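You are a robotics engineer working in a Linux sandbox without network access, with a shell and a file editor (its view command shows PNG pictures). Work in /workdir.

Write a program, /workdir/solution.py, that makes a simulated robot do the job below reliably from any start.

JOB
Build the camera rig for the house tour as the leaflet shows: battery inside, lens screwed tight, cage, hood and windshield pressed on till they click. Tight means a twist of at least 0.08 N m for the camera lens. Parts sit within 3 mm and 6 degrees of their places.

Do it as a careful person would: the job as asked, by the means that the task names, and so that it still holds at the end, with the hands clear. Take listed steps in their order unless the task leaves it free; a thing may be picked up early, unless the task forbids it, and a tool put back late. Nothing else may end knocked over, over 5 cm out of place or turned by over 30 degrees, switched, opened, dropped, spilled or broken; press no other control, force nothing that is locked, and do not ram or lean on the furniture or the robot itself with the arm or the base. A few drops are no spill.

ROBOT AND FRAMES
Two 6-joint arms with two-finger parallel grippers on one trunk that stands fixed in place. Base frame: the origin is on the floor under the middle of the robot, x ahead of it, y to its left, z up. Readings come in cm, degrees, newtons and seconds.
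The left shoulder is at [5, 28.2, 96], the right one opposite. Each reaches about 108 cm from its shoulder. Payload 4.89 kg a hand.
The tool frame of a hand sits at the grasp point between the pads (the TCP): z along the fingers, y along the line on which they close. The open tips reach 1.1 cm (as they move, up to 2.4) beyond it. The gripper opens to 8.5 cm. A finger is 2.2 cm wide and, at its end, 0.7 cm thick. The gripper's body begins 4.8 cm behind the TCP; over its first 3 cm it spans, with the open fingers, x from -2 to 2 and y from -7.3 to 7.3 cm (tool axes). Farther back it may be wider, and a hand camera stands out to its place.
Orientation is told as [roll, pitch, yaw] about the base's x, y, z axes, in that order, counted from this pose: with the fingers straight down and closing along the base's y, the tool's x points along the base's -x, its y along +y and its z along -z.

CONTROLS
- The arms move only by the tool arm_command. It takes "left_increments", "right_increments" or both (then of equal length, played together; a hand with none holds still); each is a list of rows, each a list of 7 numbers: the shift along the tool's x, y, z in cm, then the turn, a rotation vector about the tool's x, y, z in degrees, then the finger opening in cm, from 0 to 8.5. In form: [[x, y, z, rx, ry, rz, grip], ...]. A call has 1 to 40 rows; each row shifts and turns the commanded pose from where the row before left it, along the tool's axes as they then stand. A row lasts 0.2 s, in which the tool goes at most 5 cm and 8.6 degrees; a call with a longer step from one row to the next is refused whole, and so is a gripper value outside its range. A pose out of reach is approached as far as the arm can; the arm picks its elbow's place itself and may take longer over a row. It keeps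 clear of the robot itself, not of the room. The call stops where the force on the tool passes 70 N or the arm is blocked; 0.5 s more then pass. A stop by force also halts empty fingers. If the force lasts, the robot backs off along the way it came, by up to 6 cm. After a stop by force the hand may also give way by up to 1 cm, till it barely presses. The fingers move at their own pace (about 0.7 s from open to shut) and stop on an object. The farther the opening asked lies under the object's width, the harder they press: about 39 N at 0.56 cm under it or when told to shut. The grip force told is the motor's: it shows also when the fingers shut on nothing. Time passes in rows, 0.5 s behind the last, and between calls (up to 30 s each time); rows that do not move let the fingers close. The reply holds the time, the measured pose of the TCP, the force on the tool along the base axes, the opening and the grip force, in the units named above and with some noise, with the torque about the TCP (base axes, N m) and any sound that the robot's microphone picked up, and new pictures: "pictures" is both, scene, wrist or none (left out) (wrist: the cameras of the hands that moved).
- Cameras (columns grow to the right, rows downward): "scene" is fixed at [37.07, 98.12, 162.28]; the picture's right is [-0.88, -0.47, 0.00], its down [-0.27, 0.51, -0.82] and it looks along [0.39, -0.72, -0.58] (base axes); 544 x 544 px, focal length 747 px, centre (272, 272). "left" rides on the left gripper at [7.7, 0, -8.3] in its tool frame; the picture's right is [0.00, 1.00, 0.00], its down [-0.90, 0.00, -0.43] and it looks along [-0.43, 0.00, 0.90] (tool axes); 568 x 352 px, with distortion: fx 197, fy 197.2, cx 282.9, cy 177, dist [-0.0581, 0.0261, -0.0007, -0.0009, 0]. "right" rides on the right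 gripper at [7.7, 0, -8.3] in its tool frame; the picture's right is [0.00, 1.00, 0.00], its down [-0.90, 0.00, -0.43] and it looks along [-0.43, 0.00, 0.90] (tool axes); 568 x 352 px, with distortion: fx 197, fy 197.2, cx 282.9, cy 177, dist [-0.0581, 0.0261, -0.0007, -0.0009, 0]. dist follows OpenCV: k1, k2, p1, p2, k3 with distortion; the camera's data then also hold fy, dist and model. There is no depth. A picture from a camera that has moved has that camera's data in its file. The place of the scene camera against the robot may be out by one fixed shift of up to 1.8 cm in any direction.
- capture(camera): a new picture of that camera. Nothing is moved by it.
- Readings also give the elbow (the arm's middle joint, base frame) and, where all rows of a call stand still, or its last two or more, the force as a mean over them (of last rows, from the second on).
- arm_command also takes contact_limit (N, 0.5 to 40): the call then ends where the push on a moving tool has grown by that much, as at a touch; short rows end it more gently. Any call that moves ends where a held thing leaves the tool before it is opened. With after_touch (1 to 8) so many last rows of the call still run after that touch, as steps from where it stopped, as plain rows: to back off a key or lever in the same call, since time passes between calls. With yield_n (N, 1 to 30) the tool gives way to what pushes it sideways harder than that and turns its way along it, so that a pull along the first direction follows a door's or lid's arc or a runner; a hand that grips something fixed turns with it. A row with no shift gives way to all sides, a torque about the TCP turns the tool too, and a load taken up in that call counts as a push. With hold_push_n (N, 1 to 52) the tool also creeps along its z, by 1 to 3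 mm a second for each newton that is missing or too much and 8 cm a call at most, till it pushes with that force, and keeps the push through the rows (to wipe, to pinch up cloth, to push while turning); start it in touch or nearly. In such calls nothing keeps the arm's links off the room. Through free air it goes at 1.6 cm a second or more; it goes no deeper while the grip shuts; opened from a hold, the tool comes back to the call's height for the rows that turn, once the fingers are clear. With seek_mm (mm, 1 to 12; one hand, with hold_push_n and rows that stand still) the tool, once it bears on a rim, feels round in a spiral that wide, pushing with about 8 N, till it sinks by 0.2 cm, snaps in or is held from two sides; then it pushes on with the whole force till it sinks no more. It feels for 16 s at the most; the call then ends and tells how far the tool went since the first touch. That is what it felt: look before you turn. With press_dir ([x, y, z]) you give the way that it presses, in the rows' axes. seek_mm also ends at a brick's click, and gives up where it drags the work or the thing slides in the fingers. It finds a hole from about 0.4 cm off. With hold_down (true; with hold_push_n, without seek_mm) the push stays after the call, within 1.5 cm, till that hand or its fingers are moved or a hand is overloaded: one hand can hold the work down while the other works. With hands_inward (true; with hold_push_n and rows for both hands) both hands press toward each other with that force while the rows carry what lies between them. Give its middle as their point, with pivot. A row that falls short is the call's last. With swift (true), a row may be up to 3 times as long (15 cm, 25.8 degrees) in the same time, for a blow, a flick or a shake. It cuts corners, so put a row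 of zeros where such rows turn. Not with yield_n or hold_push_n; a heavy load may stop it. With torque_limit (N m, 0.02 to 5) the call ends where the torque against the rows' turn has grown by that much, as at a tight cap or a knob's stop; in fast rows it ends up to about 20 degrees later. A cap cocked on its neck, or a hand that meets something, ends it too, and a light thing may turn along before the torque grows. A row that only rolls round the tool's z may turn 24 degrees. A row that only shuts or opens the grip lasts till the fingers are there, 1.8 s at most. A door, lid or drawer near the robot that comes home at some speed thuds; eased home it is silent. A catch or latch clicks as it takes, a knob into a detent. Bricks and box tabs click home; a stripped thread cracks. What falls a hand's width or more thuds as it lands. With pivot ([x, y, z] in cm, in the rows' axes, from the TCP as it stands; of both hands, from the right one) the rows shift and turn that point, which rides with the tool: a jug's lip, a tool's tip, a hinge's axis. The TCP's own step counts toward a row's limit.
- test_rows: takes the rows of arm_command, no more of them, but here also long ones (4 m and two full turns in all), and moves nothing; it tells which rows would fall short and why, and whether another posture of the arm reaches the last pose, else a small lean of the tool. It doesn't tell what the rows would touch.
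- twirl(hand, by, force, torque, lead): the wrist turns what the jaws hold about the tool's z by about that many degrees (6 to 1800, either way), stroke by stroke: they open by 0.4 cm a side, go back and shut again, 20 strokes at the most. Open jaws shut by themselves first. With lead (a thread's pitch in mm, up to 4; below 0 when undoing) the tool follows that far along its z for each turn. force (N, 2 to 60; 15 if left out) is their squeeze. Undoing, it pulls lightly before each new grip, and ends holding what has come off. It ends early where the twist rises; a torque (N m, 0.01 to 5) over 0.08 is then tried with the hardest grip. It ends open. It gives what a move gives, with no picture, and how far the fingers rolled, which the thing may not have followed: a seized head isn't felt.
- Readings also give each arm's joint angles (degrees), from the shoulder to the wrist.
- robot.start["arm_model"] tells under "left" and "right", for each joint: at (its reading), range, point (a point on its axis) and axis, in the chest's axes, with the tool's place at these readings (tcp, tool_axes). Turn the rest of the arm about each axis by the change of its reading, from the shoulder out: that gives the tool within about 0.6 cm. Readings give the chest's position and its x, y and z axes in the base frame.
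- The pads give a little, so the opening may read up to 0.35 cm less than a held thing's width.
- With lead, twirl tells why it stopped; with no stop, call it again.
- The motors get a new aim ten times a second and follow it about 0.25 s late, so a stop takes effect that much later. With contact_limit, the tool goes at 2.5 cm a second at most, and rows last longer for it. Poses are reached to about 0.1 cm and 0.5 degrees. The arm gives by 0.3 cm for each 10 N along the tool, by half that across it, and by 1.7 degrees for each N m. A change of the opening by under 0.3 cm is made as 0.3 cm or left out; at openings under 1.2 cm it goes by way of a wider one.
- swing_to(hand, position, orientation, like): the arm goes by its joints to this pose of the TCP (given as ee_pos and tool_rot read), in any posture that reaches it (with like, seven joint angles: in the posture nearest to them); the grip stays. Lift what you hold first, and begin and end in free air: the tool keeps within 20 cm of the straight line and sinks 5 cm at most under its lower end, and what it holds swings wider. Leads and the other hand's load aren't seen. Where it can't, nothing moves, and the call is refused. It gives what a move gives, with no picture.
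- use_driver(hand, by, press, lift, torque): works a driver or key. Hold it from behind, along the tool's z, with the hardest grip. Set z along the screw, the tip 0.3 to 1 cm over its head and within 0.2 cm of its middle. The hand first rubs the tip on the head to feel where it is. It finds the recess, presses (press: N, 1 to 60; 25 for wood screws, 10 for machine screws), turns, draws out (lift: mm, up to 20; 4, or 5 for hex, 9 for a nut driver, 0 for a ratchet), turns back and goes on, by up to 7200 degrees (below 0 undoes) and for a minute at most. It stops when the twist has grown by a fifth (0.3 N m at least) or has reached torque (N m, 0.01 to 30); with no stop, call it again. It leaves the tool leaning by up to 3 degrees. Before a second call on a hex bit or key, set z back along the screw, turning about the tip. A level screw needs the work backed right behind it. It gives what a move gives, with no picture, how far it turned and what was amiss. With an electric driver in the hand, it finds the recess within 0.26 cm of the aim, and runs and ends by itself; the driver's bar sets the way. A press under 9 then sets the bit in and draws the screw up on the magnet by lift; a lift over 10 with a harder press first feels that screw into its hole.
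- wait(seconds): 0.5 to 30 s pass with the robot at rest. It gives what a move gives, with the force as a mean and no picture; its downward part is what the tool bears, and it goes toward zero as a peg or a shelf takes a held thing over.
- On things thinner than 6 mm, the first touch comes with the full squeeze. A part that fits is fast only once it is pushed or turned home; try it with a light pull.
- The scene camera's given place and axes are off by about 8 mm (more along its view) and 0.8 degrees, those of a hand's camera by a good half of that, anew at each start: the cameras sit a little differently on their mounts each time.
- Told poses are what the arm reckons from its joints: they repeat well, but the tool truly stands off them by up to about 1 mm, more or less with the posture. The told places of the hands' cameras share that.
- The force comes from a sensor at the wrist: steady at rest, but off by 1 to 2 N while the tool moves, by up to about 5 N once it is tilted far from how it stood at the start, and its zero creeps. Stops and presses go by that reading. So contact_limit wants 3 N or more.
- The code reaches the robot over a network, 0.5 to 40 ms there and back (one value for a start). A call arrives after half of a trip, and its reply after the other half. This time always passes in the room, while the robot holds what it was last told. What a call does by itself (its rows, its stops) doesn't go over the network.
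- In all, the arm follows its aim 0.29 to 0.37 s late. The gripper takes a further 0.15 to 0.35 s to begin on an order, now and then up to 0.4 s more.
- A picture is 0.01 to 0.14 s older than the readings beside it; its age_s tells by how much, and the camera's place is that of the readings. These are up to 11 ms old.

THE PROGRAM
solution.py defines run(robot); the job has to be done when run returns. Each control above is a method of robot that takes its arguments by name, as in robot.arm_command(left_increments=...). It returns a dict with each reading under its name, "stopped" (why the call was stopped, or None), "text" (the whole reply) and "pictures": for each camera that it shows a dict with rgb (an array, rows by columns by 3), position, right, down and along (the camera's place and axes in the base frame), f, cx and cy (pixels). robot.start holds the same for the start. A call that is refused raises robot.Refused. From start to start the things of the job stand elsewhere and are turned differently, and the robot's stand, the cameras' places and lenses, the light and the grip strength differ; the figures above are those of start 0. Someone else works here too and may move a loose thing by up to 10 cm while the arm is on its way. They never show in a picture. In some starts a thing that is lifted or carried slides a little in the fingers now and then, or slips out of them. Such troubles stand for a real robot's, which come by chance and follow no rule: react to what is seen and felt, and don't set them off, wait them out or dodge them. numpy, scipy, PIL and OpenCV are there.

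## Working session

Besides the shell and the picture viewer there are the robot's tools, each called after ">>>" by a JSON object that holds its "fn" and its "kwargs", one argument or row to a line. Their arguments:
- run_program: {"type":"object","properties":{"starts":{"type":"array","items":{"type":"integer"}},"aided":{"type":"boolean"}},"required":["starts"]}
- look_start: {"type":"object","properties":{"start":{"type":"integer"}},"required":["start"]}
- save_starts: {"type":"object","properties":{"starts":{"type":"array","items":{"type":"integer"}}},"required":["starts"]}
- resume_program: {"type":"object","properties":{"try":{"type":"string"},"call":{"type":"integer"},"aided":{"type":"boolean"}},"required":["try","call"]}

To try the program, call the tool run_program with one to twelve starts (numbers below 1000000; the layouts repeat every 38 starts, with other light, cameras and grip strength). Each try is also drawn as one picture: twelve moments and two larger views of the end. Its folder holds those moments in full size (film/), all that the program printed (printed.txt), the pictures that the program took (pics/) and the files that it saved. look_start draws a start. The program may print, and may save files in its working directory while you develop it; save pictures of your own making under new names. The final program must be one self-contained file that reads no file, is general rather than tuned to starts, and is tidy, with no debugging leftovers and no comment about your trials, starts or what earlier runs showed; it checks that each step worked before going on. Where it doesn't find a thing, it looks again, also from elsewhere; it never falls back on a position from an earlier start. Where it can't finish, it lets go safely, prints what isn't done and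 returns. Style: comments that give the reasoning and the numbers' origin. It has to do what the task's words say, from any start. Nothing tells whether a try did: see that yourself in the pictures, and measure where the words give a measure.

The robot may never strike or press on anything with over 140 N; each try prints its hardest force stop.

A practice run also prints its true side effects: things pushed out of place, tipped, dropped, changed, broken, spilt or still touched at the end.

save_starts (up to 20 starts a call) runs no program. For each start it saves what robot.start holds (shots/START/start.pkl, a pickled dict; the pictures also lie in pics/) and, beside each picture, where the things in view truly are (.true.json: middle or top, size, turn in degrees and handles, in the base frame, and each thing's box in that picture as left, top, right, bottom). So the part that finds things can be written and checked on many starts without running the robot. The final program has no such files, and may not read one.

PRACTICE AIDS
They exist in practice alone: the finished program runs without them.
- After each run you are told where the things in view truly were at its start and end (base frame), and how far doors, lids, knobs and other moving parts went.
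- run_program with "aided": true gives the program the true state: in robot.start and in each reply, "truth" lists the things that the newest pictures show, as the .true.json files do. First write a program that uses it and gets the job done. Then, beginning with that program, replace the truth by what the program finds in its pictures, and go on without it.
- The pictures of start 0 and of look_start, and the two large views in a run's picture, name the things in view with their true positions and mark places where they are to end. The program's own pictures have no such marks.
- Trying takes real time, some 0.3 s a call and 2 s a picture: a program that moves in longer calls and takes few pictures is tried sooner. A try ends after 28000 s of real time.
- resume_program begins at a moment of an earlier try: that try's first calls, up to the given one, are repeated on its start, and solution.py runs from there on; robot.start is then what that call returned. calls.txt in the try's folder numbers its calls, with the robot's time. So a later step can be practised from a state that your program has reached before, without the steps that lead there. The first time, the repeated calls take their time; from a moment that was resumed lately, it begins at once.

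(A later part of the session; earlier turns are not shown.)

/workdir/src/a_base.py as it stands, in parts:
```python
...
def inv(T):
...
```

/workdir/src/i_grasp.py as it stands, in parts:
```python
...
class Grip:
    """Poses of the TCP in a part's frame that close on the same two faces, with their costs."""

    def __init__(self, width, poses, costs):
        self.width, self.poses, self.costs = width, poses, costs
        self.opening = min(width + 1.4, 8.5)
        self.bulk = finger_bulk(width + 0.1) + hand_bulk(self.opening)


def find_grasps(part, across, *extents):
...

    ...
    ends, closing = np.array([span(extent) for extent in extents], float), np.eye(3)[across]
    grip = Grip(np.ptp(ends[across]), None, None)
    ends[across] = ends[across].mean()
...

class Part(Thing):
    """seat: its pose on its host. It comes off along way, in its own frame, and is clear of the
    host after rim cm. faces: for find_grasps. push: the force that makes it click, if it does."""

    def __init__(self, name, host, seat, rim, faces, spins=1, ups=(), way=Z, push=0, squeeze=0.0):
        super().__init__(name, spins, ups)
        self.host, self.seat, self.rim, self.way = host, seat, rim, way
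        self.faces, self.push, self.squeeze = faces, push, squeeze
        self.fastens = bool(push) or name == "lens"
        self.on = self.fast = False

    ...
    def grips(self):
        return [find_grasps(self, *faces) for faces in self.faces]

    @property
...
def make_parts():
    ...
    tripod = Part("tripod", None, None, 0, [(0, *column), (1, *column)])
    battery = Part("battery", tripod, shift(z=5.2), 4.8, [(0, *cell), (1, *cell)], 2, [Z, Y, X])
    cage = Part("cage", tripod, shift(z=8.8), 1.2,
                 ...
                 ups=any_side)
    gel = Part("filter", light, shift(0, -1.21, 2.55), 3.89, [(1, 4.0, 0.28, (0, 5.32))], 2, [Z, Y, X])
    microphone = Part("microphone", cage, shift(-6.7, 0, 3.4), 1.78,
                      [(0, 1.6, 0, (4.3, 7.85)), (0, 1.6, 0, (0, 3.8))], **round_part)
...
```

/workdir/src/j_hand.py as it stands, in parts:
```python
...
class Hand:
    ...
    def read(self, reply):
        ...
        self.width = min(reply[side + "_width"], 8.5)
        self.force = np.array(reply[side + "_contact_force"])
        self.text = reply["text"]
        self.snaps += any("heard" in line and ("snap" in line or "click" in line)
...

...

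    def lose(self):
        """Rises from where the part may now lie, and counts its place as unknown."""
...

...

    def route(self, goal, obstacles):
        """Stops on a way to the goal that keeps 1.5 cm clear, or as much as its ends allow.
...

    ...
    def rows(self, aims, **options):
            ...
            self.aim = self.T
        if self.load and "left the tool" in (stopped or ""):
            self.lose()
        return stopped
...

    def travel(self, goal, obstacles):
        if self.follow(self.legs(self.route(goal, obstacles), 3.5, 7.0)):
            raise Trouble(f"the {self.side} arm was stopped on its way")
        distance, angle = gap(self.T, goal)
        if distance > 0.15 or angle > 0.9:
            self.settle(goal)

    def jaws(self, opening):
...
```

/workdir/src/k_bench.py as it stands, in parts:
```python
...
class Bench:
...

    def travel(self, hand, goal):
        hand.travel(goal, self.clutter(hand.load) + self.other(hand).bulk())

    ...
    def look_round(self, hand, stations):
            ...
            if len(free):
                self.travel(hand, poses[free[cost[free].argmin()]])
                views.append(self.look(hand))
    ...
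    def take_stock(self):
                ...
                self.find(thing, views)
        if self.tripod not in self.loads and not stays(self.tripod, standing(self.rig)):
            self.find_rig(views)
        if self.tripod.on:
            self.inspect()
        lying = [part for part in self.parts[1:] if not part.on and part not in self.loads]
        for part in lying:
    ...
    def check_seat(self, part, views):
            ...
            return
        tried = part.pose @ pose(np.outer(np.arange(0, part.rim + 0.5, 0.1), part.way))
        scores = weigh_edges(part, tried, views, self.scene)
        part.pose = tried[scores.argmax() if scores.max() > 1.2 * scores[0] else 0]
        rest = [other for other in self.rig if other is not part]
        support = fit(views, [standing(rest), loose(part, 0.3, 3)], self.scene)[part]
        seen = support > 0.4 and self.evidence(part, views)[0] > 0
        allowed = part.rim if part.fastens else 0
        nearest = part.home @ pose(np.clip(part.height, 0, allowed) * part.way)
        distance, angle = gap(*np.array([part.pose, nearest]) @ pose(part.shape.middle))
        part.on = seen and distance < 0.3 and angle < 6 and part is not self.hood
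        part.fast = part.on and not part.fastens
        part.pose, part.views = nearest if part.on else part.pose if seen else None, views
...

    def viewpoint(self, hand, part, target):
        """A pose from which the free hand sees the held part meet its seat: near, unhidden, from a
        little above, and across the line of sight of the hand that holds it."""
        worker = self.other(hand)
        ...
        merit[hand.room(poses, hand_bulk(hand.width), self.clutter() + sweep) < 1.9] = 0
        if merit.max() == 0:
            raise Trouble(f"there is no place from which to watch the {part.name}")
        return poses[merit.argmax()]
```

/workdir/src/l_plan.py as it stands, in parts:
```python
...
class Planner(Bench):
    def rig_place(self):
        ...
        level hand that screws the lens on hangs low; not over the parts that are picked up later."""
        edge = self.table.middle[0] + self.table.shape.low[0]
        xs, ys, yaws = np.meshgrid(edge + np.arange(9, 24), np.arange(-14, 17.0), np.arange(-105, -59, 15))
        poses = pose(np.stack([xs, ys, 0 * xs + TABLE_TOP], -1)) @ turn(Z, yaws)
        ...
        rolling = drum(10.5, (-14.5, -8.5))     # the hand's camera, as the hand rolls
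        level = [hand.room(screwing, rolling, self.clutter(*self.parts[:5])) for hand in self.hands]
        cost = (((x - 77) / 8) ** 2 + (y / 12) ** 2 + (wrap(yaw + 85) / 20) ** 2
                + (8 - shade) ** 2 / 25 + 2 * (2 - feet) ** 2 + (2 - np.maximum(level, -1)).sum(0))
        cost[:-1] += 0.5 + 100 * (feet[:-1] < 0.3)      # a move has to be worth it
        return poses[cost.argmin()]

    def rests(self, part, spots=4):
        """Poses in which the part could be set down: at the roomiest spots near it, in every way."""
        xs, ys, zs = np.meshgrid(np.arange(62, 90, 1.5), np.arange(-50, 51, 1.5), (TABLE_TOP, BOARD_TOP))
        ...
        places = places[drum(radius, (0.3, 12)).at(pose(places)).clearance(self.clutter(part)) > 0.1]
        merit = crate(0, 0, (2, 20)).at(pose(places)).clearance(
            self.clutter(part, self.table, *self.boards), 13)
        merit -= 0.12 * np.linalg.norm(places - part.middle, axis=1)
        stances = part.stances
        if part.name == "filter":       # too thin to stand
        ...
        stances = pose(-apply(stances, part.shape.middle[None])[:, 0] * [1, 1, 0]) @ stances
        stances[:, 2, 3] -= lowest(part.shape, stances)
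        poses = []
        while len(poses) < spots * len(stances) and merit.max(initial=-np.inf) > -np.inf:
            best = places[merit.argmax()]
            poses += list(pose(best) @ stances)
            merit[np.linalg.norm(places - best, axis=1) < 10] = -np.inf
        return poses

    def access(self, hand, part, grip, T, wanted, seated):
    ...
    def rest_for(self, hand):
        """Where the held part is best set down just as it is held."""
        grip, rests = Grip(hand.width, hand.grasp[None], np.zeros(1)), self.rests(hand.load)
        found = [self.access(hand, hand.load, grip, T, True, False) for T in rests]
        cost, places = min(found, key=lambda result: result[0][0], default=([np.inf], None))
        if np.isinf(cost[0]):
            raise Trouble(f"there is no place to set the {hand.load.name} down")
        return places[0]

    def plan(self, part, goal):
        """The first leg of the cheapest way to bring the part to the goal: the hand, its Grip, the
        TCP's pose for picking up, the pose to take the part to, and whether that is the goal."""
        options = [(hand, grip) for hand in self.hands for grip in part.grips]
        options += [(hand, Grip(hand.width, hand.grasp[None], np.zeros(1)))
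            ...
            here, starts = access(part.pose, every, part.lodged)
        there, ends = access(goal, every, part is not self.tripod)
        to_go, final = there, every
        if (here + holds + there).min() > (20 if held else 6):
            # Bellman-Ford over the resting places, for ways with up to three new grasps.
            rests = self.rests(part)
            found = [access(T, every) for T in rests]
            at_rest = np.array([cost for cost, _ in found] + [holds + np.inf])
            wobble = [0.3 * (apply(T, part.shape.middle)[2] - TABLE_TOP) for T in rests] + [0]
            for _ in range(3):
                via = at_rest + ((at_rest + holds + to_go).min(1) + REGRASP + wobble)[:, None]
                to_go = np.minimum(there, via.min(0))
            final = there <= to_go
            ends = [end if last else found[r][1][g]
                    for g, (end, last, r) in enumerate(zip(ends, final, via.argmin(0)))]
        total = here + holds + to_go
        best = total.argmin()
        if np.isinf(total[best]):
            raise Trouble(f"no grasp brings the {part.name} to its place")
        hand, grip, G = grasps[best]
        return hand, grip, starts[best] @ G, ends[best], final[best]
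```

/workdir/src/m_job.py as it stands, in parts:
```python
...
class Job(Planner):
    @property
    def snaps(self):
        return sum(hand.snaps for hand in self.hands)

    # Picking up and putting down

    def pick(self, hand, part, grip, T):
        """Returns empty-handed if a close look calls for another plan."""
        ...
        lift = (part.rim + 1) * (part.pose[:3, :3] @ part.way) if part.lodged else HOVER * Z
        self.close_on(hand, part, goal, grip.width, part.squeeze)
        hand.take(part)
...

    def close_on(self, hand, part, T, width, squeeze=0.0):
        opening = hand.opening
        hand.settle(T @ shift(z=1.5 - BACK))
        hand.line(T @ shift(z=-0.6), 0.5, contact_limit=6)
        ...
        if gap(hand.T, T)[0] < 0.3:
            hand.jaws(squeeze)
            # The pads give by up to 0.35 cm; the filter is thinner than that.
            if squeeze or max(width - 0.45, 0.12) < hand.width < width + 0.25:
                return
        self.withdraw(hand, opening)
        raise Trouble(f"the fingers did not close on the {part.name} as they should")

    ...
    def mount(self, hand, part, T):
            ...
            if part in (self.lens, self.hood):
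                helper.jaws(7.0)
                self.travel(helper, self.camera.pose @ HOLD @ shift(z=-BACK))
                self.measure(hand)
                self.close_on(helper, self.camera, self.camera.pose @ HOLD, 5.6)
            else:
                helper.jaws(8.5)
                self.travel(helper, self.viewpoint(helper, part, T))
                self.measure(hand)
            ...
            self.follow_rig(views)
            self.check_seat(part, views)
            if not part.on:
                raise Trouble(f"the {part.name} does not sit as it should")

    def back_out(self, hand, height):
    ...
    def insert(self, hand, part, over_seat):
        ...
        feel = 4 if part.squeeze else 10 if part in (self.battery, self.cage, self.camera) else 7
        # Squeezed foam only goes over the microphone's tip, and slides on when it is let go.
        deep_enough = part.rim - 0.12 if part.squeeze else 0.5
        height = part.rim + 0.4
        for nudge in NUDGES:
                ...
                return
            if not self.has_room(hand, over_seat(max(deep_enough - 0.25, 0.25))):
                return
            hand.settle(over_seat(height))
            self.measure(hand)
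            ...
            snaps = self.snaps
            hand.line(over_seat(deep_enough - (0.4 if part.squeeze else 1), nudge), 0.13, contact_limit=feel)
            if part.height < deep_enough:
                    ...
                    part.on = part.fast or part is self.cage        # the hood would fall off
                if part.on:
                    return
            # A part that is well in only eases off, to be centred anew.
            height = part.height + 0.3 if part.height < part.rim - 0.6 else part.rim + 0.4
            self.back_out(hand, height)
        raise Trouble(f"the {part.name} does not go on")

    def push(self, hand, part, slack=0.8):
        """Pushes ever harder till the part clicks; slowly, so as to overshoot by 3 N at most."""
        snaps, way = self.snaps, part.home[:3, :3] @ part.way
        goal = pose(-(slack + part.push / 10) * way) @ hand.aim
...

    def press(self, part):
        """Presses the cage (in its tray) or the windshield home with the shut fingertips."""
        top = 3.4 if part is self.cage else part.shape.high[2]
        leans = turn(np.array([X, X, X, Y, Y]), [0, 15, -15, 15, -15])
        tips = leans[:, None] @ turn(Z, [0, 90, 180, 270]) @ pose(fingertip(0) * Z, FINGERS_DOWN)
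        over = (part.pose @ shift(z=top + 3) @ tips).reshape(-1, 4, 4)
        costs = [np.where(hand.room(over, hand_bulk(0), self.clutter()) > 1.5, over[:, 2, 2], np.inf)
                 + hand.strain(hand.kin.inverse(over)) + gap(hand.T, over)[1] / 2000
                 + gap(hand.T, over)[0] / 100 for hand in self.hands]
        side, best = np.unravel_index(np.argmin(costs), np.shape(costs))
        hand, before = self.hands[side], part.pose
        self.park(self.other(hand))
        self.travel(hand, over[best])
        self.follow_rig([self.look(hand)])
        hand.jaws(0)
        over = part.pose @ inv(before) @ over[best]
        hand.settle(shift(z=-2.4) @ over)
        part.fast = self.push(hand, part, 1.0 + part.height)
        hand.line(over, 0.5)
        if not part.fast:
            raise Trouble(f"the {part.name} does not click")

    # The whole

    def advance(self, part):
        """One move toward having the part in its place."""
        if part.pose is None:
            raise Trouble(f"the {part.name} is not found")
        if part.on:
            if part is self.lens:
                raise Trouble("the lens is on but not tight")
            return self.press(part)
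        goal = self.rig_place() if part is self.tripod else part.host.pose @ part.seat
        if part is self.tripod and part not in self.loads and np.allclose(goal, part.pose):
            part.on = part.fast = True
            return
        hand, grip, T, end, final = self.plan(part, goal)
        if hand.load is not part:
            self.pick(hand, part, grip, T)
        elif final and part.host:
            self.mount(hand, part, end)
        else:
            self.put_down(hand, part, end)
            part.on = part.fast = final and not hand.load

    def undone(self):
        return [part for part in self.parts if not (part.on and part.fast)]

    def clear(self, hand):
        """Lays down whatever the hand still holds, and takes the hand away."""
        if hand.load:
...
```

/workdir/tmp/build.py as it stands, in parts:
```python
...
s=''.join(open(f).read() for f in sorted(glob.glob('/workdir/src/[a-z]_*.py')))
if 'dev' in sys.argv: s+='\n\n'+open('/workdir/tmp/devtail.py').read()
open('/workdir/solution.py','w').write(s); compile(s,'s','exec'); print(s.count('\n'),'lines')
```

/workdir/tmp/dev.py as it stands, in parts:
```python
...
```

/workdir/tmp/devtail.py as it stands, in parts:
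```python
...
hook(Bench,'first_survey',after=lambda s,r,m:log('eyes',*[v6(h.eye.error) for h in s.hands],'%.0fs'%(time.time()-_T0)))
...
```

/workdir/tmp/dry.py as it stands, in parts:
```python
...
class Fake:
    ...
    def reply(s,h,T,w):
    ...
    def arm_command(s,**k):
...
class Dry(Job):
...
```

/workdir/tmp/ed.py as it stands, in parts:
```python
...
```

```bash
cd /workdir && cat >> tmp/rp.py <<'E'
def path(R,n):
    name,k,c=R.rec[n]
    if name!='arm_command': return None,None,None
    side='left' if 'left_increments' in k else 'right'; R.readings(n-1); h=R.job.hands[side=='right']; T=h.T; out=[T]
    for r in k[side+'_increments']:
        for _ in range(4): T=T@small_move(np.array(r[:6])/4); out.append(T)
    return h,np.array(out),h.width
E
cat > tmp/t41.py <<'E'
exec(open('/workdir/tmp/rp.py').read())
R=Run('032_start4'); J=R.restore(138); m=J.parts[8]; mb=m.bulk.at(m.pose)
for n in range(132,163):
    h,P,w=path(R,n)
    if h is None: continue
    q=h.kin.inverse(P); a=arm_bulk(h.kin,q).clearance(mb,9); b=hand_bulk(w).at(P).clearance(mb,9)
    c=R.rec[n][2]; print(n,h.side,len(P)//4,P[-1,:3,3],'arm %.1f hand %.1f'%(a.min(),b.min()),P[b.argmin(),:3,3],'w',c[h.side+'_width'],c[h.side+'_contact_force'],[l for l in c['text'].split('\n') if 'heard' in l or 'joints allow' in l])
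save([overlay(R.view(138),[m,J.lens],J.scene,2)])
E
python tmp/t41.py
```

```text
133 left 18 [ 52.11  52.07 104.77] arm 9.0 hand 9.0 [73.35 -0.12 94.81] w 7.04 [0.7, -0.1, 0.5] ["left joints allow a turn about the tool's z of: [140.0, -200.0]"]
134 left 1 [ 51.91  52.04 104.21] arm 9.0 hand 9.0 [ 51.91  52.04 104.21] w 7.04 [0.8, 0.1, 0.5] ["left joints allow a turn about the tool's z of: [140.0, -200.0]"]
135 left 1 [ 52.  52. 104.] arm 9.0 hand 9.0 [ 51.91  52.04 104.2 ] w 7.04 [0.0, 0.7, 1.6] ["left joints allow a turn about the tool's z of: [140.0, -200.0]"]
136 right 1 [ 82.64 -10.27  89.57] arm 9.0 hand 9.0 [ 82.64 -10.27  89.57] w 4.72 [-1.0, 2.9, -0.6] ["right joints allow a turn about the tool's z of: [80.0, -260.0]"]
137 right 31 [ 99.67 -21.63  85.08] arm 9.0 hand 2.6 [ 99.45 -21.77  85.76] w 4.72 [0.2, -0.7, -0.4] ["right joints allow a turn about the tool's z of: [180.0, -160.0]"]
139 right 1 [ 99.66 -21.88  82.96] arm 9.0 hand 1.7 [ 99.66 -21.88  82.96] w 4.72 [0.7, -0.7, -0.5] ["right joints allow a turn about the tool's z of: [180.0, -160.0]"]
140 right 10 [100.55 -21.57  78.15] arm 7.5 hand 1.0 [100.55 -21.57  78.15] w 4.72 [0.7, -0.4, -0.1] ["right joints allow a turn about the tool's z of: [180.0, -160.0]"]
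141 right 4 [100.67 -21.57  77.61] arm 7.0 hand 1.0 [100.6  -21.59  77.98] w 4.72 [0.5, -0.3, -0.3] ["right joints allow a turn about the tool's z of: [180.0, -160.0]"]
142 right 1 [100.68 -21.6   77.61] arm 7.0 hand 1.0 [100.68 -21.6   77.61] w 3.23 [0.5, -0.3, -0.2] ["right joints allow a turn about the tool's z of: [180.0, -160.0]"]
143 right 5 [100.7  -21.59  80.62] arm 7.0 hand 1.0 [100.71 -21.59  77.62] w 3.23 [0.6, -0.5, -1.9] ["right joints allow a turn about the tool's z of: [180.0, -160.0]"]
144 right 10 [ 87.09 -49.18  79.89] arm 9.0 hand -1.7 [ 97.35 -28.48  80.46] w 3.23 [1.8, -1.0, -1.4] ["right joints allow a turn about the tool's z of: [160.0, -190.0]"]
145 right 1 [ 87.94 -49.61  80.06] arm 9.0 hand 9.0 [ 87.94 -49.61  80.06] w 3.23 [1.6, -0.9, -1.5] ["right joints allow a turn about the tool's z of: [160.0, -190.0]"]
147 right 2 [ 88.13 -49.63  77.64] arm 9.0 hand 9.0 [ 87.98 -49.54  80.04] w 3.23 [1.4, -1.2, -1.1] ["right joints allow a turn about the tool's z of: [160.0, -190.0]"]
148 right 10 [ 88.11 -49.69  76.49] arm 9.0 hand 9.0 [ 88.11 -49.69  77.59] w 3.23 [1.7, -1.3, 0.4] ["right joints allow a turn about the tool's z of: [160.0, -190.0]"]
149 right 1 [ 88.12 -49.7   76.99] arm 9.0 hand 9.0 [ 88.12 -49.7   76.99] w 4.61 [1.5, -1.3, -0.5] ["right joints allow a turn about the tool's z of: [160.0, -190.0]"]
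150 right 8 [ 85.07 -47.94  83.04] arm 9.0 hand 9.0 [ 88.12 -49.7   76.99] w 4.61 [1.5, -1.8, -1.1] ["right joints allow a turn about the tool's z of: [150.0, -190.0]"]
152 right 1 [ 85.06 -47.91  83.03] arm 9.0 hand 9.0 [ 85.06 -47.91  83.03] w 4.61 [1.5, -1.8, -1.1] ["right joints allow a turn about the tool's z of: [150.0, -190.0]"]
153 right 8 [ 89.06 -50.19  83.97] arm 9.0 hand 9.0 [ 85.06 -47.91  83.03] w 4.61 [-0.2, 0.2, -0.4] ["right joints allow a turn about the tool's z of: [130.0, -220.0]"]
155 right 1 [ 89.28 -50.45  82.68] arm 9.0 hand 9.0 [ 89.07 -50.13  84.11] w 4.61 [-0.3, -0.1, 0.3] ["right joints allow a turn about the tool's z of: [130.0, -220.0]"]
156 right 10 [ 89.24 -50.35  77.77] arm 9.0 hand 9.0 [ 89.33 -50.4   82.67] w 4.61 [0.0, -0.1, 0.2] ["right joints allow a turn about the tool's z of: [130.0, -220.0]"]
157 right 3 [ 89.23 -50.37  77.2 ] arm 9.0 hand 9.0 [ 89.24 -50.38  77.8 ] w 4.61 [-0.1, -0.2, -0.1] ["right joints allow a turn about the tool's z of: [130.0, -220.0]"]
158 right 1 [ 89.25 -50.35  77.19] arm 9.0 hand 9.0 [ 89.25 -50.35  77.19] w 3.28 [-0.5, 0.0, 0.3] ["right joints allow a turn about the tool's z of: [130.0, -220.0]"]
159 right 5 [ 89.25 -50.34  80.21] arm 9.0 hand 9.0 [ 89.26 -50.35  77.21] w 3.28 [-0.3, -0.1, -1.0] ["right joints allow a turn about the tool's z of: [130.0, -220.0]"]
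160 right 39 [71.73 -0.28 87.99] arm 9.0 hand 9.0 [ 89.2  -50.32  80.15] w 3.28 [3.1, -1.2, -2.5] ["right joints allow a turn about the tool's z of: [260.0, -80.0]"]
161 left 19 [81.31  0.12 97.63] arm 9.0 hand 9.0 [ 52.05  52.01 104.02] w 7.04 [0.5, 0.5, 0.3] ["left joints allow a turn about the tool's z of: [190.0, -150.0]"]
```

```bash
cd /workdir && cat > tmp/e1.py <<'E'
exec(open('/workdir/tmp/ed.py').read())
# grips
sub('i','''    """Poses of the TCP in a part's frame that close on the same two faces, with their costs."""

    def __init__(self, width, poses, costs):
        self.width, self.poses, self.costs = width, poses, costs
''','''    """Poses of the TCP in a part's frame that close on the same two faces, with their costs.
    shut: the opening to ask for, which sets the squeeze. flush: the tips must reach the table."""

    def __init__(self, width, poses, costs, shut=0.0, flush=False):
        self.width, self.poses, self.costs = width, poses, costs
        self.shut, self.flush = shut, flush
''')
sub('i','grip = Grip(np.ptp(ends[across]), None, None)','grip = Grip(np.ptp(ends[across]), None, None, part.squeeze)')
sub('i','''

class Part(Thing):
    """seat: its pose on its host. It comes off along way, in its own frame, and is clear of the
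    host after rim cm. faces: for find_grasps. push: the force that makes it click, if it does."""

    def __init__(self, name, host, seat, rim, faces, spins=1, ups=(), way=Z, push=0, squeeze=0.0):
        super().__init__(name, spins, ups)
        self.host, self.seat, self.rim, self.way = host, seat, rim, way
''','''

def edge_grip():
    """A filter that has fallen flat offers only its side edges, which get a gentle 14 N. The poses
    are 5 mm short of the table; the rest is felt."""
    poses = [frame((0, side * (0.36 + fingertip(4.6)), 3.6), -side * Y, way * Z)
             for side in (1, -1) for way in (1, -1)]
    return Grip(4.6, np.array(poses), np.full(4, 2.0), shut=4.35, flush=True)


class Part(Thing):
    """seat: its pose on its host. It comes off along way, in its own frame, and is clear of the
    host after rim cm. faces: for find_grasps. push: the force that makes it click, if it does.
    slack: how far over its seat it is guided so well that it may be let go, to slide home."""

    def __init__(self, name, host, seat, rim, faces, spins=1, ups=(), way=Z, push=0, squeeze=0.0,
                 slack=0.0):
        super().__init__(name, spins, ups)
        self.host, self.seat, self.rim, self.way, self.slack = host, seat, rim, way, slack
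''')
sub('i','''        return [find_grasps(self, *faces) for faces in self.faces]
''','''        grips = [find_grasps(self, *faces) for faces in self.faces]
        return grips + [edge_grip()] if self.name == "filter" else grips
''')
sub('i','''    battery = Part("battery", tripod, shift(z=5.2), 4.8, [(0, *cell), (1, *cell)], 2, [Z, Y, X])''',
'''    battery = Part("battery", tripod, shift(z=5.2), 4.8, [(0, *cell), (1, *cell)], 2, [Z, Y, X],
                   slack=2.0)''')
sub('i','''    gel = Part("filter", light, shift(0, -1.21, 2.55), 3.89, [(1, 4.0, 0.28, (0, 5.32))], 2, [Z, Y, X])''',
'''    gel = Part("filter", light, shift(0, -1.21, 2.55), 3.89, [(1, 4.0, 0.28, (0, 5.32))], 2,
               [Z, Y, X], slack=2.0)''')
# hand
sub('j','''        self.force = np.array(reply[side + "_contact_force"])
''','''        self.pinch = reply[side + "_gripper_force"]
''')
sub('j','''    def lose(self):''','''    @property
    def empty(self):
        """Jaws that have met nothing are either shut, or do not press."""
        return self.width < 0.12 or self.pinch < 1.5

    def lose(self):''')
sub('j','''        if self.load and "left the tool" in (stopped or ""):
''','''        if self.load and (self.empty or self.opening == 0 and "left the tool" in (stopped or "")):
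''')
s=open('/workdir/src/j_hand.py').read()
a=s.index('    def route('); b=s.index('    # Moves')
s=s[:a]+'''    def route(self, goals, obstacles):
        """Stops on a way to the first of the goals that has one. The way keeps 1.5 cm clear, or as
        much as its ends allow. Low ways are tried first, so that a load would not fall far."""
        hand = hand_bulk(self.width)
        if self.load:
            hand += self.load.bulk.at(inv(self.grasp))
        goals = np.reshape(goals, (-1, 4, 4))
        goals = goals[self.room(goals, hand, obstacles) > 0]
        attempts = [(goal, n) for goal in goals for n in range(20)]
        attempts += zip(itertools.cycle(goals), range(20, 300))
        random = np.random.default_rng(0)
        for goal, attempt in attempts:
            ends = np.array([self.aim, goal])
            top = ends[:, 2, 3].max() + 4 * (attempt - 1)
            offsets = np.outer(top - ends[:, 2, 3], Z)
            if attempt > 6:
                offsets = random.normal((-3, 0, 6), 4 + attempt / 25, (2, 3))
            stops = np.array([self.aim, *pose(offsets) @ ends, goal]) if attempt else ends
            poses = self.legs(stops, 1.0, 3.0)
            if poses is not None:
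                spare = np.nan_to_num(self.room(ends, hand, obstacles), neginf=0.3) - 0.1
                away = gap(poses[:, None], ends)[0]
                # A start that seems to touch something has to be left quickly.
                need = spare + 0.2 * away + np.minimum(0.5 * away, np.maximum(-spare, 0))
                if (self.room(poses, hand, obstacles) >= np.minimum(need.min(1), 1.5)).all():
                    return stops
        raise Trouble(f"the {self.side} arm finds no free way")

'''+s[b:]
open('/workdir/src/j_hand.py','w').write(s)
sub('j','''    def travel(self, goal, obstacles):
        if self.follow(self.legs(self.route(goal, obstacles), 3.5, 7.0)):
            raise Trouble(f"the {self.side} arm was stopped on its way")
        distance, angle = gap(self.T, goal)
        if distance > 0.15 or angle > 0.9:
            self.settle(goal)
''','''    def travel(self, goals, obstacles):
        stops = self.route(goals, obstacles)
        if self.follow(self.legs(stops, 3.5, 7.0)):
            raise Trouble(f"the {self.side} arm was stopped on its way")
        distance, angle = gap(self.T, stops[-1])
        if distance > 0.15 or angle > 0.9:
            self.settle(stops[-1])
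''')
# bench
sub('k','''    def travel(self, hand, goal):
        hand.travel(goal, ''','''    def travel(self, hand, goals):
        hand.travel(goals, ''')
sub('k','''                self.travel(hand, poses[free[cost[free].argmin()]])''','''                self.travel(hand, poses[free[cost[free].argsort()[:10]]])''')
sub('k','''    def viewpoint(self, hand, part, target):
        """A pose from which the free hand sees the held part meet its seat: near, unhidden, from a
        little above, and across the line of sight of the hand that holds it."""''','''    def viewpoints(self, hand, part, target):
        """Poses from which the free hand sees the held part meet its seat, the best first: near,
        unhidden, from a little above, and across the line of sight of the hand that holds it."""''')
sub('k','''        if merit.max() == 0:
            raise Trouble(f"there is no place from which to watch the {part.name}")
        return poses[merit.argmax()]''','''        if merit.max() == 0:
            raise Trouble(f"there is no place from which to watch the {part.name}")
        best = merit.reshape(len(places), -1).argmax(1) + np.arange(len(places)) * 12
        best = best[np.argsort(-merit[best])[:15]]
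        return poses[best[merit[best] > 0]]''')
sub('m','self.viewpoint(','self.viewpoints(')
sub('k','''        if self.tripod not in self.loads and not stays(self.tripod, standing(self.rig)):
            self.find_rig(views)
        if self.tripod.on:
            self.inspect()
''','''        moved = self.tripod not in self.loads and not stays(self.tripod, standing(self.rig))
        if moved:
            self.find_rig(views)
        if self.tripod.on:
            views += self.inspect()
        if moved and len(self.rig) == 1:        # its place has to be judged anew
            self.tripod.on = False
''')
sub('k','''                self.check_seat(part, views)

''','''                self.check_seat(part, views)
        return views

''')
sub('k','''        tried = part.pose @ pose(np.outer(np.arange(0, part.rim + 0.5, 0.1), part.way))
        scores = weigh_edges(part, tried, views, self.scene)
        part.pose = tried[scores.argmax() if scores.max() > 1.2 * scores[0] else 0]
        rest = [other for other in self.rig if other is not part]
        support = fit(views, [standing(rest), loose(part, 0.3, 3)], self.scene)[part]
        seen = support > 0.4 and self.evidence(part, views)[0] > 0
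''','''        tried = part.pose @ pose(np.outer(np.arange(0, part.rim + 0.5, 0.1), part.way))
        clearest = tried[weigh_edges(part, tried, views, self.scene).argmax()]
        rest, results = [other for other in self.rig if other is not part], []
        # A looser fit always finds a few more edges, which the seated one is given credit for.
        for part.pose, play, credit in ((tried[0], 0.02, 0.08), (clearest, 0.3, 0)):
            support = fit(views, [standing(rest), loose(part, play, 10 * play)], self.scene)[part]
            gain = self.evidence(part, views)[0]
            results.append((support + credit + 0.2 * min(gain, 0.5), support > 0.4 and gain > -0.2,
                            part.pose))
        _, seen, part.pose = max(results, key=lambda result: result[0])
''')
# planner
sub('l','''    def rests(self, part, spots=4):
        """Poses in which the part could be set down: at the roomiest spots near it, in every way."""''','''    def openness(self, part, places):
        """How far these places on the table are from all that stands up, to 13 cm."""
        return crate(0, 0, (2, 20)).at(pose(places)).clearance(
            self.clutter(part, self.table, *self.boards), 13)

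    def rests(self, part):
        """Yields spot by spot, the near and roomy first, the poses that the part could be set in."""''')
sub('l','''        merit = crate(0, 0, (2, 20)).at(pose(places)).clearance(
            self.clutter(part, self.table, *self.boards), 13)
        merit -= 0.12 * np.linalg.norm(places - part.middle, axis=1)
''','''        merit = self.openness(part, places) - 0.12 * np.linalg.norm(places - part.middle, axis=1)
''')
sub('l','''        stances[:, 2, 3] -= lowest(part.shape, stances)
        poses = []
        while len(poses) < spots * len(stances) and merit.max(initial=-np.inf) > -np.inf:
            best = places[merit.argmax()]
            poses += list(pose(best) @ stances)
            merit[np.linalg.norm(places - best, axis=1) < 10] = -np.inf
        return poses
''','''        stances[:, 2, 3] += 0.3 * (part.name == "filter") - lowest(part.shape, stances)
        while merit.max(initial=-np.inf) > -np.inf:
            best = places[merit.argmax()]
            yield pose(best) @ stances
            merit[np.linalg.norm(places - best, axis=1) < 10] = -np.inf
''')
sub('l','''        grip, rests = Grip(hand.width, hand.grasp[None], np.zeros(1)), self.rests(hand.load)
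        found = [self.access(hand, hand.load, grip, T, True, False) for T in rests]
        cost, places = min(found, key=lambda result: result[0][0], default=([np.inf], None))
        if np.isinf(cost[0]):
            raise Trouble(f"there is no place to set the {hand.load.name} down")
        return places[0]
''','''        grip = Grip(hand.width, hand.grasp[None], np.zeros(1))
        for rests in self.rests(hand.load):
            found = [self.access(hand, hand.load, grip, T, True, False) for T in rests]
            cost, places = min(found, key=lambda result: result[0][0])
            if np.isfinite(cost[0]):
                return places[0]
        raise Trouble(f"there is no place to set the {hand.load.name} down")
''')
s=open('/workdir/src/l_plan.py').read()
a=s.index('        there, ends = access(goal')
s=s[:a]+'''        there, ends = access(goal, every, part is not self.tripod)
        if part.slack:
            short = pose(part.slack * part.way)
            cost, places = access(goal @ short, np.isinf(there), True)
            ends = np.where(np.isinf(there)[:, None, None], places @ inv(short), ends)
            there = np.minimum(there, cost + 1)
        if np.isinf(there).all():
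            raise Trouble(f"no hand gets to the place of the {part.name}")
        to_go, costs, places, wobble = there, [], [], []
        for spot, rests in enumerate(self.rests(part) if np.isfinite(here).any() else ()):
            # A part that is in hand goes on as it is if it can; a dear way does if it has to.
            if (here + holds + to_go).min() < (20 if held and spot == 0 else 6 if spot < 4 else 99):
                break
            for T in rests:
                cost, place = access(T, every)
                costs.append(cost)
                places.append(place)
                wobble.append(0.3 * (apply(T, part.shape.middle)[2] - TABLE_TOP))
            to_go = there
            for _ in range(3):      # Bellman-Ford, for ways with up to three new grasps
                via = costs + ((costs + holds + to_go).min(1) + REGRASP + wobble)[:, None]
                to_go = np.minimum(there, via.min(0))
        total = here + holds + to_go
        best = total.argmin()
        if np.isinf(total[best]):
            return None
        (hand, grip, G), final = grasps[best], there[best] <= to_go[best]
        end = ends[best] if final else places[via[:, best].argmin()][best]
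        return hand, grip, starts[best] @ G, end, final

    def touch(self, spot, leans, move):
        """The hand, and its pose, that best put the shut fingertips on a spot from above and then
        move them on; None if there is no room for that."""
        poses = (turn(Z, range(0, 360, 45))[:, None, None] @ turn(X, leans)[:, None]
                 @ turn(Z, range(0, 360, 90)) @ pose(axes=FINGERS_DOWN)).reshape(-1, 4, 4)
        tips = apply(turn(Z, [0, 180]) @ shift(z=fingertip(0)), PAD_SHAPE.hull).reshape(-1, 3)
        tips = apply(poses, tips)
        low = tips[..., 2:] < tips[..., 2:].min(1, keepdims=True) + 0.05
        poses = pose(spot - (tips * low).sum(1) / low.sum(1)) @ poses
        best = None, np.inf
        for hand in self.hands:
            distance, angle = gap(hand.T, poses)
            cost = poses[:, 2, 2] + hand.strain(hand.kin.inverse(poses)) + angle / 2000 + distance / 100
            for offset in (HOVER * Z, *np.outer([0, 0.5, 1], move) + 0.9 * Z):
                cost[hand.room(pose(offset) @ poses, hand_bulk(0), self.clutter()) < 0.3] = np.inf
            if cost.min() < best[1]:
                best = (hand, poses[cost.argmin()]), cost.min()
        return best[0]
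'''
open('/workdir/src/l_plan.py','w').write(s)
sub('l','''        TCP's pose for picking up, the pose to take the part to, and whether that is the goal."""''','''        TCP's pose for picking up, the pose to take the part to, and whether that is the goal.
        None if there is no way from where the part is."""''')
# job
sub('m','''        self.close_on(hand, part, goal, grip.width, part.squeeze)''','''        self.close_on(hand, part, goal, grip)''')
sub('m','''    def close_on(self, hand, part, T, width, squeeze=0.0):
        opening = hand.opening
''','''    def close_on(self, hand, part, T, grip):
''')
sub('m','''            hand.jaws(squeeze)
            # The pads give by up to 0.35 cm; the filter is thinner than that.
            if squeeze or max(width - 0.45, 0.12) < hand.width < width + 0.25:
                return
        self.withdraw(hand, opening)
''','''            if grip.flush:      # the tips are to end on the table, and reach out as they close
                hand.line(T @ shift(z=1.2), 0.1, contact_limit=3.5)
                hand.line(hand.aim @ shift(z=fingertip(hand.width) - fingertip(grip.width)))
            hand.jaws(grip.shut)
            # The pads give by up to 0.35 cm, and foam by more.
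            if not hand.empty and -0.45 - part.squeeze < hand.width - grip.width < 0.25:
                return
        self.withdraw(hand, grip.opening)
''')
sub('m','''                helper.jaws(7.0)
''','''                steady = Grip(5.6, HOLD[None], np.zeros(1))
                helper.jaws(steady.opening)
''')
sub('m','self.camera.pose @ HOLD, 5.6)','self.camera.pose @ HOLD, steady)')
sub('m','''            if not self.has_room(hand, over_seat(max(deep_enough - 0.25, 0.25))):
                return
''','''            deepest = deep_enough - (0.4 if part.squeeze else 1)
            if not self.has_room(hand, over_seat(max(deep_enough - 0.25, 0.25))):
                if not (part.slack and self.has_room(hand, over_seat(part.slack))):
                    return
                deepest, deep_enough = part.slack, part.slack + 0.4
''')
sub('m','''            hand.line(over_seat(deep_enough - (0.4 if part.squeeze else 1), nudge), 0.13, contact_limit=feel)''','''            hand.line(over_seat(deepest, nudge), 0.13, contact_limit=feel)''')
sub('m','''        # Squeezed foam only goes over the microphone's tip, and slides on when it is let go.
        deep_enough = part.rim - 0.12 if part.squeeze else 0.5
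        height''','''        height''')
sub('m','''            deepest = deep_enough - (0.4 if part.squeeze else 1)
''','''            # Squeezed foam only goes over the microphone's tip, and slides on when it is let go.
            deepest, deep_enough = (part.rim - 0.52, part.rim - 0.12) if part.squeeze else (-0.5, 0.5)
''')
s=open('/workdir/src/m_job.py').read()
a=s.index('    def press(self'); b=s.index('    # The whole')
s=s[:a]+'''    def press(self, part):
        """Presses the cage (in its tray) or the windshield home with the shut fingertips."""
        before = part.pose
        found = self.touch(apply(before, (3.4 if part is self.cage else 5.7) * Z), (0, 15), 0 * Z)
        if not found:
            raise Trouble(f"there is no room to press the {part.name}")
        hand, T = found
        self.park(self.other(hand))
        hand.jaws(min(hand.opening, 4.5))       # open enough to look past the fingers
        self.travel(hand, shift(z=HOVER + 1) @ T)
        self.follow_rig([self.look(hand)])
        hand.jaws(0)
        T = part.pose @ inv(before) @ T
        hand.settle(shift(z=0.6) @ T)
        part.fast = self.push(hand, part, 1.0 + part.height)
        hand.line(shift(z=HOVER) @ T, 0.5)
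        if not part.fast:
            raise Trouble(f"the {part.name} does not click")

    def drag(self, part):
        """Draws a part that no grasp reaches into the open, with the fingertips on its top."""
        moves = np.vstack([length * turn(Z, range(0, 360, 20))[:, :3, 0] for length in (3, 5, 7)])
        others = self.clutter(part)
        # Things that are as near as the pictures err count as touched, not as in the way.
        gaps = np.array([part.bulk.at(pose(share * moves + 0.4 * Z) @ part.pose).clearance(others)
                         for share in np.linspace(0, 1, 6)])
        places = np.c_[(part.middle + moves)[:, :2], np.full(len(moves), TABLE_TOP)]
        free = (gaps.min(0) > min(gaps[0, 0], 0) - 0.15) & (places[:, 0] > self.edge + 6)
        merit = self.openness(part, places) - 0.3 * np.maximum(places[:, 0] - 85, 0)
        top = np.r_[part.middle[:2], apply(part.pose, part.shape.hull)[:, 2].max()]
        for move in moves[free][np.argsort(-merit[free])[:12]]:
            found = self.touch(top, (0, 25, 45, 60), move)
            if found:
                hand, T = found
                self.park(self.other(hand))
                hand.jaws(0)
                self.travel(hand, shift(z=HOVER) @ T)
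                hand.line(shift(z=-0.8) @ T, 0.13, contact_limit=4)
                hand.line(shift(z=-0.1) @ hand.aim)     # about 5 N
                hand.line(pose(move) @ hand.aim, 0.4, contact_limit=12)
                hand.line(shift(z=HOVER) @ hand.aim, 0.7, contact_limit=8)
                part.pose = pose(move) @ part.pose
                raise Trouble(f"the {part.name} had to be drawn into the open")
        raise Trouble(f"no grasp brings the {part.name} to its place")

'''+s[b:]
open('/workdir/src/m_job.py','w').write(s)
sub('m','''        if part.on:
            if part is self.lens:
                raise Trouble("the lens is on but not tight")
            return self.press(part)
        goal = self.rig_place() if part is self.tripod else part.host.pose @ part.seat
        if part is self.tripod and part not in self.loads and np.allclose(goal, part.pose):
            part.on = part.fast = True
            return
        hand, grip, T, end, final = self.plan(part, goal)
''','''        goal = self.rig_place() if part is self.tripod else part.host.pose @ part.seat
        if part is self.tripod and part not in self.loads and np.allclose(goal, part.pose):
            part.on = part.fast = True
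            return
        for hand in self.hands:
            if hand.load not in (None, part):
                return self.put_down(hand, hand.load, self.rest_for(hand))
        if part.on:
            if part is self.lens:
                raise Trouble("the lens is on but not tight")
            return self.press(part)
        leg = self.plan(part, goal)
        if not leg:
            if part in self.loads or part.lodged:
                raise Trouble(f"no grasp brings the {part.name} to its place")
            return self.drag(part)
        hand, grip, T, end, final = leg
''')
sub('k','''    @property
    def rig(self):''','''    @property
    def edge(self):
        """The x of the table's front edge."""
        return self.table.middle[0] + self.table.shape.low[0]

    @property
    def rig(self):''')
sub('l','''        edge = self.table.middle[0] + self.table.shape.low[0]
        xs, ys, yaws = np.meshgrid(edge + np.arange(9, 24),''','''        xs, ys, yaws = np.meshgrid(self.edge + np.arange(9, 24),''')
sub('/workdir/tmp/devtail.py',"after=lambda s,r,m,p,g:log('plan'","after=lambda s,r,m,p,g:r and log('plan'")
sub('/workdir/tmp/dry.py',"""    def close_on(s,hand,part,T,width,*a,**k): hand.line(T); hand.stop=width; hand.jaws(0); hand.stop=width""","""    def close_on(s,hand,part,T,g): hand.line(T); hand.stop=g.width; hand.jaws(0); hand.stop=g.width""")
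sub('/workdir/tmp/dry.py',"r[h.side+'_contact_force']=[0,0,0]","r[h.side+'_gripper_force']=30")
sub('/workdir/tmp/dry.py',"""                p=j.undone()[0]; n+=1; j.advance(p)""","""                p=j.undone()[0]; n+=1; was=p.middle
                try: j.advance(p)
                except Trouble as e:
                    if 'drawn' not in str(e) or n>12: raise
                    j.log.append('DRAG%s'%(p.middle-was).round())""")
E
python tmp/e1.py && cd tmp && (OMP_NUM_THREADS=1 python dry.py 13 18 1 > d0.txt 2>&1 & OMP_NUM_THREADS=1 python dry.py 19 0 17 > d1.txt 2>&1; wait); cat d0.txt d1.txt | cut -c1-330
```

```text
13 65s 134 DOWN(l tri 76,10 up[0 0 1] yaw-90) bat@60^0.8 cag@0 cam@60 DOWN(l len 89,30 up[0 0 1] yaw45) [roll 0.5] len@0 hoo@0 lig@0 fil@0 mic@15 win@75
18 48s 135 DOWN(l tri 72,13 up[0 0 1] yaw-75) bat@0 cag@15 cam@60 [roll 0.5] len@0 hoo@0 DOWN(r lig 84,-5 up[-1  0  0] yaw0) lig@30 fil@0 mic@15 win@15
1 19s 133 DOWN(r tri 81,0 up[0 0 1] yaw-90) bat@0 cag@0 cam@60 [roll 0.5] len@0 hoo@0 lig@15 fil@0 DOWN(r mic 90,-43 up[0 1 0] yaw-15) mic@60 win@15
19 100s 143 DOWN(l tri 76,8 up[0 0 1] yaw-90) bat@0 cag@0 cam@75 DOWN(r len 76,-20 up[0 0 1] yaw45) DOWN(l len 88,26 up[0 0 1] yaw90) [roll 0.5] len@0 hoo@30 lig@0 fil@0 mic@15 win@60
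0 27s 131 DOWN(l tri 81,0 up[0 0 1] yaw-90) bat@0 cag@0 cam@30 DOWN(r len 71,-50 up[0 0 1] yaw-135) [roll 0.5] len@0 hoo@30 lig@0 fil@0 mic@15 win@15
17 34s 146 DOWN(l tri 76,1 up[0 0 1] yaw-90) bat@0 DOWN(r cag 72,-47 up[0 0 1] yaw180) cag@0 DOWN(l cam 86,32 up[0 0 1] yaw30) cam@60 [roll 0.5] len@0 hoo@0 lig@0 fil@0 mic@0 win@15
```

```bash
cd /workdir/tmp && cat > t42.py <<'E'
from dry import *
for i in (13,19):
    J=Dry(i); J.play(J.lens); P=J.lens
    goal=P.host.pose@P.seat; g=P.grips[0]; h=J.hands[1]
    poses=((goal@P.symmetries)[:,None]@g.poses[twirlable(g.poses)]).reshape(-1,4,4)[::8]
    print(h.kin.inverse(poses[:2]),h.strain(h.kin.inverse(poses)))
    for back in (0,3.5,7):
      for t in J.scene:
        if t is not P:
            r=h.room(poses@shift(z=-back),g.bulk,t.bulk.grown(.3*(t not in J.boards+[J.table])).at(t.pose))
            if (r<.5).mean()>.5: print('   ',back,t.name,r)
E
python t42.py
```

```text
[[   nan    nan    nan    nan    nan    nan]
 [ 40.07  70.8   70.09 230.89 130.07 150.  ]] [ inf 0.07 0.01 0.01 0.01 0.01 0.01 0.01 0.01 0.01 0.01 0.07]
    0 table [ -inf -0.09 -0.09 -0.09 -0.09 -0.09 -0.09 -0.09 -0.09 -0.09 -0.09 -0.09]
    0 cage [-inf 0.35 0.3  0.3  0.3  0.35 1.09 0.25 0.3  0.3  0.3  0.35]
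    0 camera [-inf 0.17 0.17 0.39 0.17 0.17 0.39 0.17 0.17 0.39 0.17 0.17]
[[   nan    nan    nan    nan    nan    nan]
 [ 38.64  69.42  73.7  233.12 128.63 150.  ]] [ inf 0.07 0.01 0.01 0.01 0.01 0.01 0.01 0.01 0.01 0.01 0.07]
    0 table [-inf 0.09 0.09 0.09 0.09 0.09 0.09 0.09 0.09 0.09 0.09 0.09]
    0 cage [-inf 0.35 0.3  0.3  0.3  0.35 1.09 0.35 0.3  0.3  0.3  0.35]
    0 camera [-inf 0.17 0.17 0.39 0.17 0.17 0.39 0.17 0.17 0.39 0.17 0.17]
```

```bash
cd /workdir && cat > tmp/e1.py <<'E'
exec(open('/workdir/tmp/ed.py').read())
sub('l','''        level = [hand.room(screwing, rolling, self.clutter(*self.parts[:5])) for hand in self.hands]
''','''        level = np.array([hand.room(screwing, rolling, self.clutter(*self.parts[:5]))
                          for hand in self.hands])
''')
sub('l','''                + (8 - shade) ** 2 / 25 + 2 * (2 - feet) ** 2 + (2 - np.maximum(level, -1)).sum(0))''',
'''                + (8 - shade) ** 2 / 25 + 2 * (2 - feet) ** 2
                + (2 - np.maximum(level, -1) + 3 * (level < 0.6)).sum(0))''')
E
python tmp/e1.py; cd tmp; cat > t44.py <<'E'
from t43 import *
cases={1:'9.1 12.1 18.0 18.1 19.1 22.1',3:'3.1 10.1 11.0 12.1 22.1',4:'0.0 1.1 4.0',5:'8.1 23.1',6:'3.1 4.1 11.1 22.0',7:'0.0 0.1 1.0 1.1 2.0 2.1 3.0 3.1 4.0 4.1 5.0 6.1',8:'17.1 22.0',9:'3.0 3.1 4.1 5.0 10.1'}
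for k in map(int,sys.argv[1:]):
    for c in cases[k].split():
        i,seed=map(int,c.split('.')); J,P=dropped(i,k,seed); t=time.time(); r=np.linalg.norm((P.middle-J.tripod.pose[:3,3])[:2])
        J.play(J.parts[k+1] if k<9 else None); print(P.name,c,'r%.0f %.0fs'%(r,time.time()-t),*J.log,flush=True)
E
(OMP_NUM_THREADS=1 python t44.py 1 3 4 5 > d0.txt 2>&1 & OMP_NUM_THREADS=1 python t44.py 7 6 8 9 > d1.txt 2>&1; wait); cat d0.txt d1.txt | cut -c1-230
```

```text
battery 9.1 r5 13s DRAG[4. 6. 0.] DOWN(l bat 91,7 up[1 0 0] yaw0) bat@60^0.8
battery 12.1 r39 1s TROUBLE battery: no grasp brings the battery to its place
battery 18.0 r6 13s DRAG[-1.  3.  0.] DRAG[-1. -3.  0.] DOWN(l bat 87,3 up[0 1 0] yaw-60) bat@60^0.6
battery 18.1 r22 11s DRAG[-1. -7.  0.] DOWN(l bat 89,3 up[0 1 0] yaw-60) bat@60^0.6
battery 19.1 r10 1s DRAG[-5.  4.  0.] bat@60^1.2
battery 22.1 r6 1s DRAG[ 4. -6.  0.] bat@60^0.6
camera 3.1 r5 3s TROUBLE camera: no grasp brings the camera to its place
camera 10.1 r22 1s cam@15
camera 11.0 r9 25s DRAG[7. 2. 0.] DOWN(l cam 89,44 up[1 0 0] yaw0) DOWN(l cam 88,45 up[0 0 1] yaw150) cam@30
camera 12.1 r7 1s TROUBLE camera: no grasp brings the camera to its place
camera 22.1 r8 12s DRAG[ 5. -4.  0.] DOWN(r cam 76,34 up[0 0 1] yaw60) cam@30
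lens 0.0 r21 12s DRAG[-4.  6.  0.] DOWN(l len 71,20 up[0 0 1] yaw-45) [roll 0.5] len@0
lens 1.1 r8 21s DRAG[ 5. -4.  0.] DOWN(r len 76,-23 up[0 0 1] yaw90) [roll 0.5] len@0
lens 4.0 r23 7s DRAG[ 4. -3.  0.] DOWN(r len 71,-47 up[0 0 1] yaw15) [roll 0.5] len@0
hood 8.1 r8 4s DRAG[ 4. -6.  0.] hoo@60
hood 23.1 r7 2s TROUBLE hood: no grasp brings the hood to its place
/workdir/src/j_hand.py:131: UserWarning: Gimbal lock detected. Setting third angle to zero since it is not possible to uniquely determine all angles.
  stopped = self.read(self.robot.arm_command(**increments, **options))
filter 0.0 r6 2s DRAG[-4.  6.  0.] DRAG[1. 7. 0.] fil@90^1.1
filter 0.1 r30 1s fil@90^1.1
filter 1.0 r20 1s fil@90^1.1
filter 1.1 r10 1s DRAG[-4. -6.  0.] fil@90^1.1
filter 2.0 r27 1s fil@90^1.1
filter 2.1 r17 1s DRAG[-7.  0.  0.] fil@90^1.1
filter 3.0 r11 1s fil@90^1.1
filter 3.1 r24 1s fil@90^1.1
filter 4.0 r8 1s DRAG[ 1. -7.  0.] fil@90^1.1
filter 4.1 r8 3s DRAG[ 4. -6.  0.] DRAG[2. 3. 0.] DRAG[-2. -3.  0.] DRAG[2. 3. 0.] DRAG[-2. -3.  0.] DRAG[2. 3. 0.] DRAG[-2. -3.  0.] DRAG[2. 3. 0.] DRAG[-2. -3.  0.] DRAG[2. 3. 0.] DRAG[-2. -3.  0.] DRAG[2. 3. 0.] TROUBLE filter:
filter 5.0 r24 1s fil@90^1.1
filter 6.1 r7 4s TROUBLE filter: the right arm finds no free way
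light 3.1 r8 63s DRAG[ 4. -3.  0.] DRAG[5. 0. 0.] DOWN(l lig 80,-7 up[0 1 0] yaw-30) DOWN(r lig 89,-35 up[0 0 1] yaw90) lig@0
light 4.1 r7 42s DRAG[ 4. -6.  0.] DOWN(r lig 74,-50 up[0 0 1] yaw0) lig@0
light 11.1 r27 36s DRAG[1. 7. 0.] DOWN(r lig 74,-18 up[0 0 1] yaw90) lig@0
light 22.0 r8 13s DRAG[ 7. -2.  0.] DOWN(l lig 85,29 up[0 0 1] yaw-120) lig@0
microphone 17.1 r7 18s DRAG[ 1. -7.  0.] DRAG[7. 0. 0.] DOWN(r mic 79,-25 up[0 1 0] yaw165) mic@75
microphone 22.0 r8 12s DRAG[ 7. -2.  0.] DOWN(r mic 77,-24 up[0 1 0] yaw15) mic@60
windshield 3.0 r5 4s DRAG[-4. -6.  0.] win@90
windshield 3.1 r30 4s DRAG[-1. -5.  0.] DRAG[ 1. -3.  0.] DRAG[-1. -3.  0.] DRAG[ 1. -3.  0.] DRAG[-1. -7.  0.] win@75
windshield 4.1 r10 4s DRAG[ 4. -6.  0.] TROUBLE windshield: the right arm finds no free way
windshield 5.0 r8 3s DRAG[ 4. -6.  0.] win@75
windshield 10.1 r8 3s DRAG[4. 6. 0.] win@75
```

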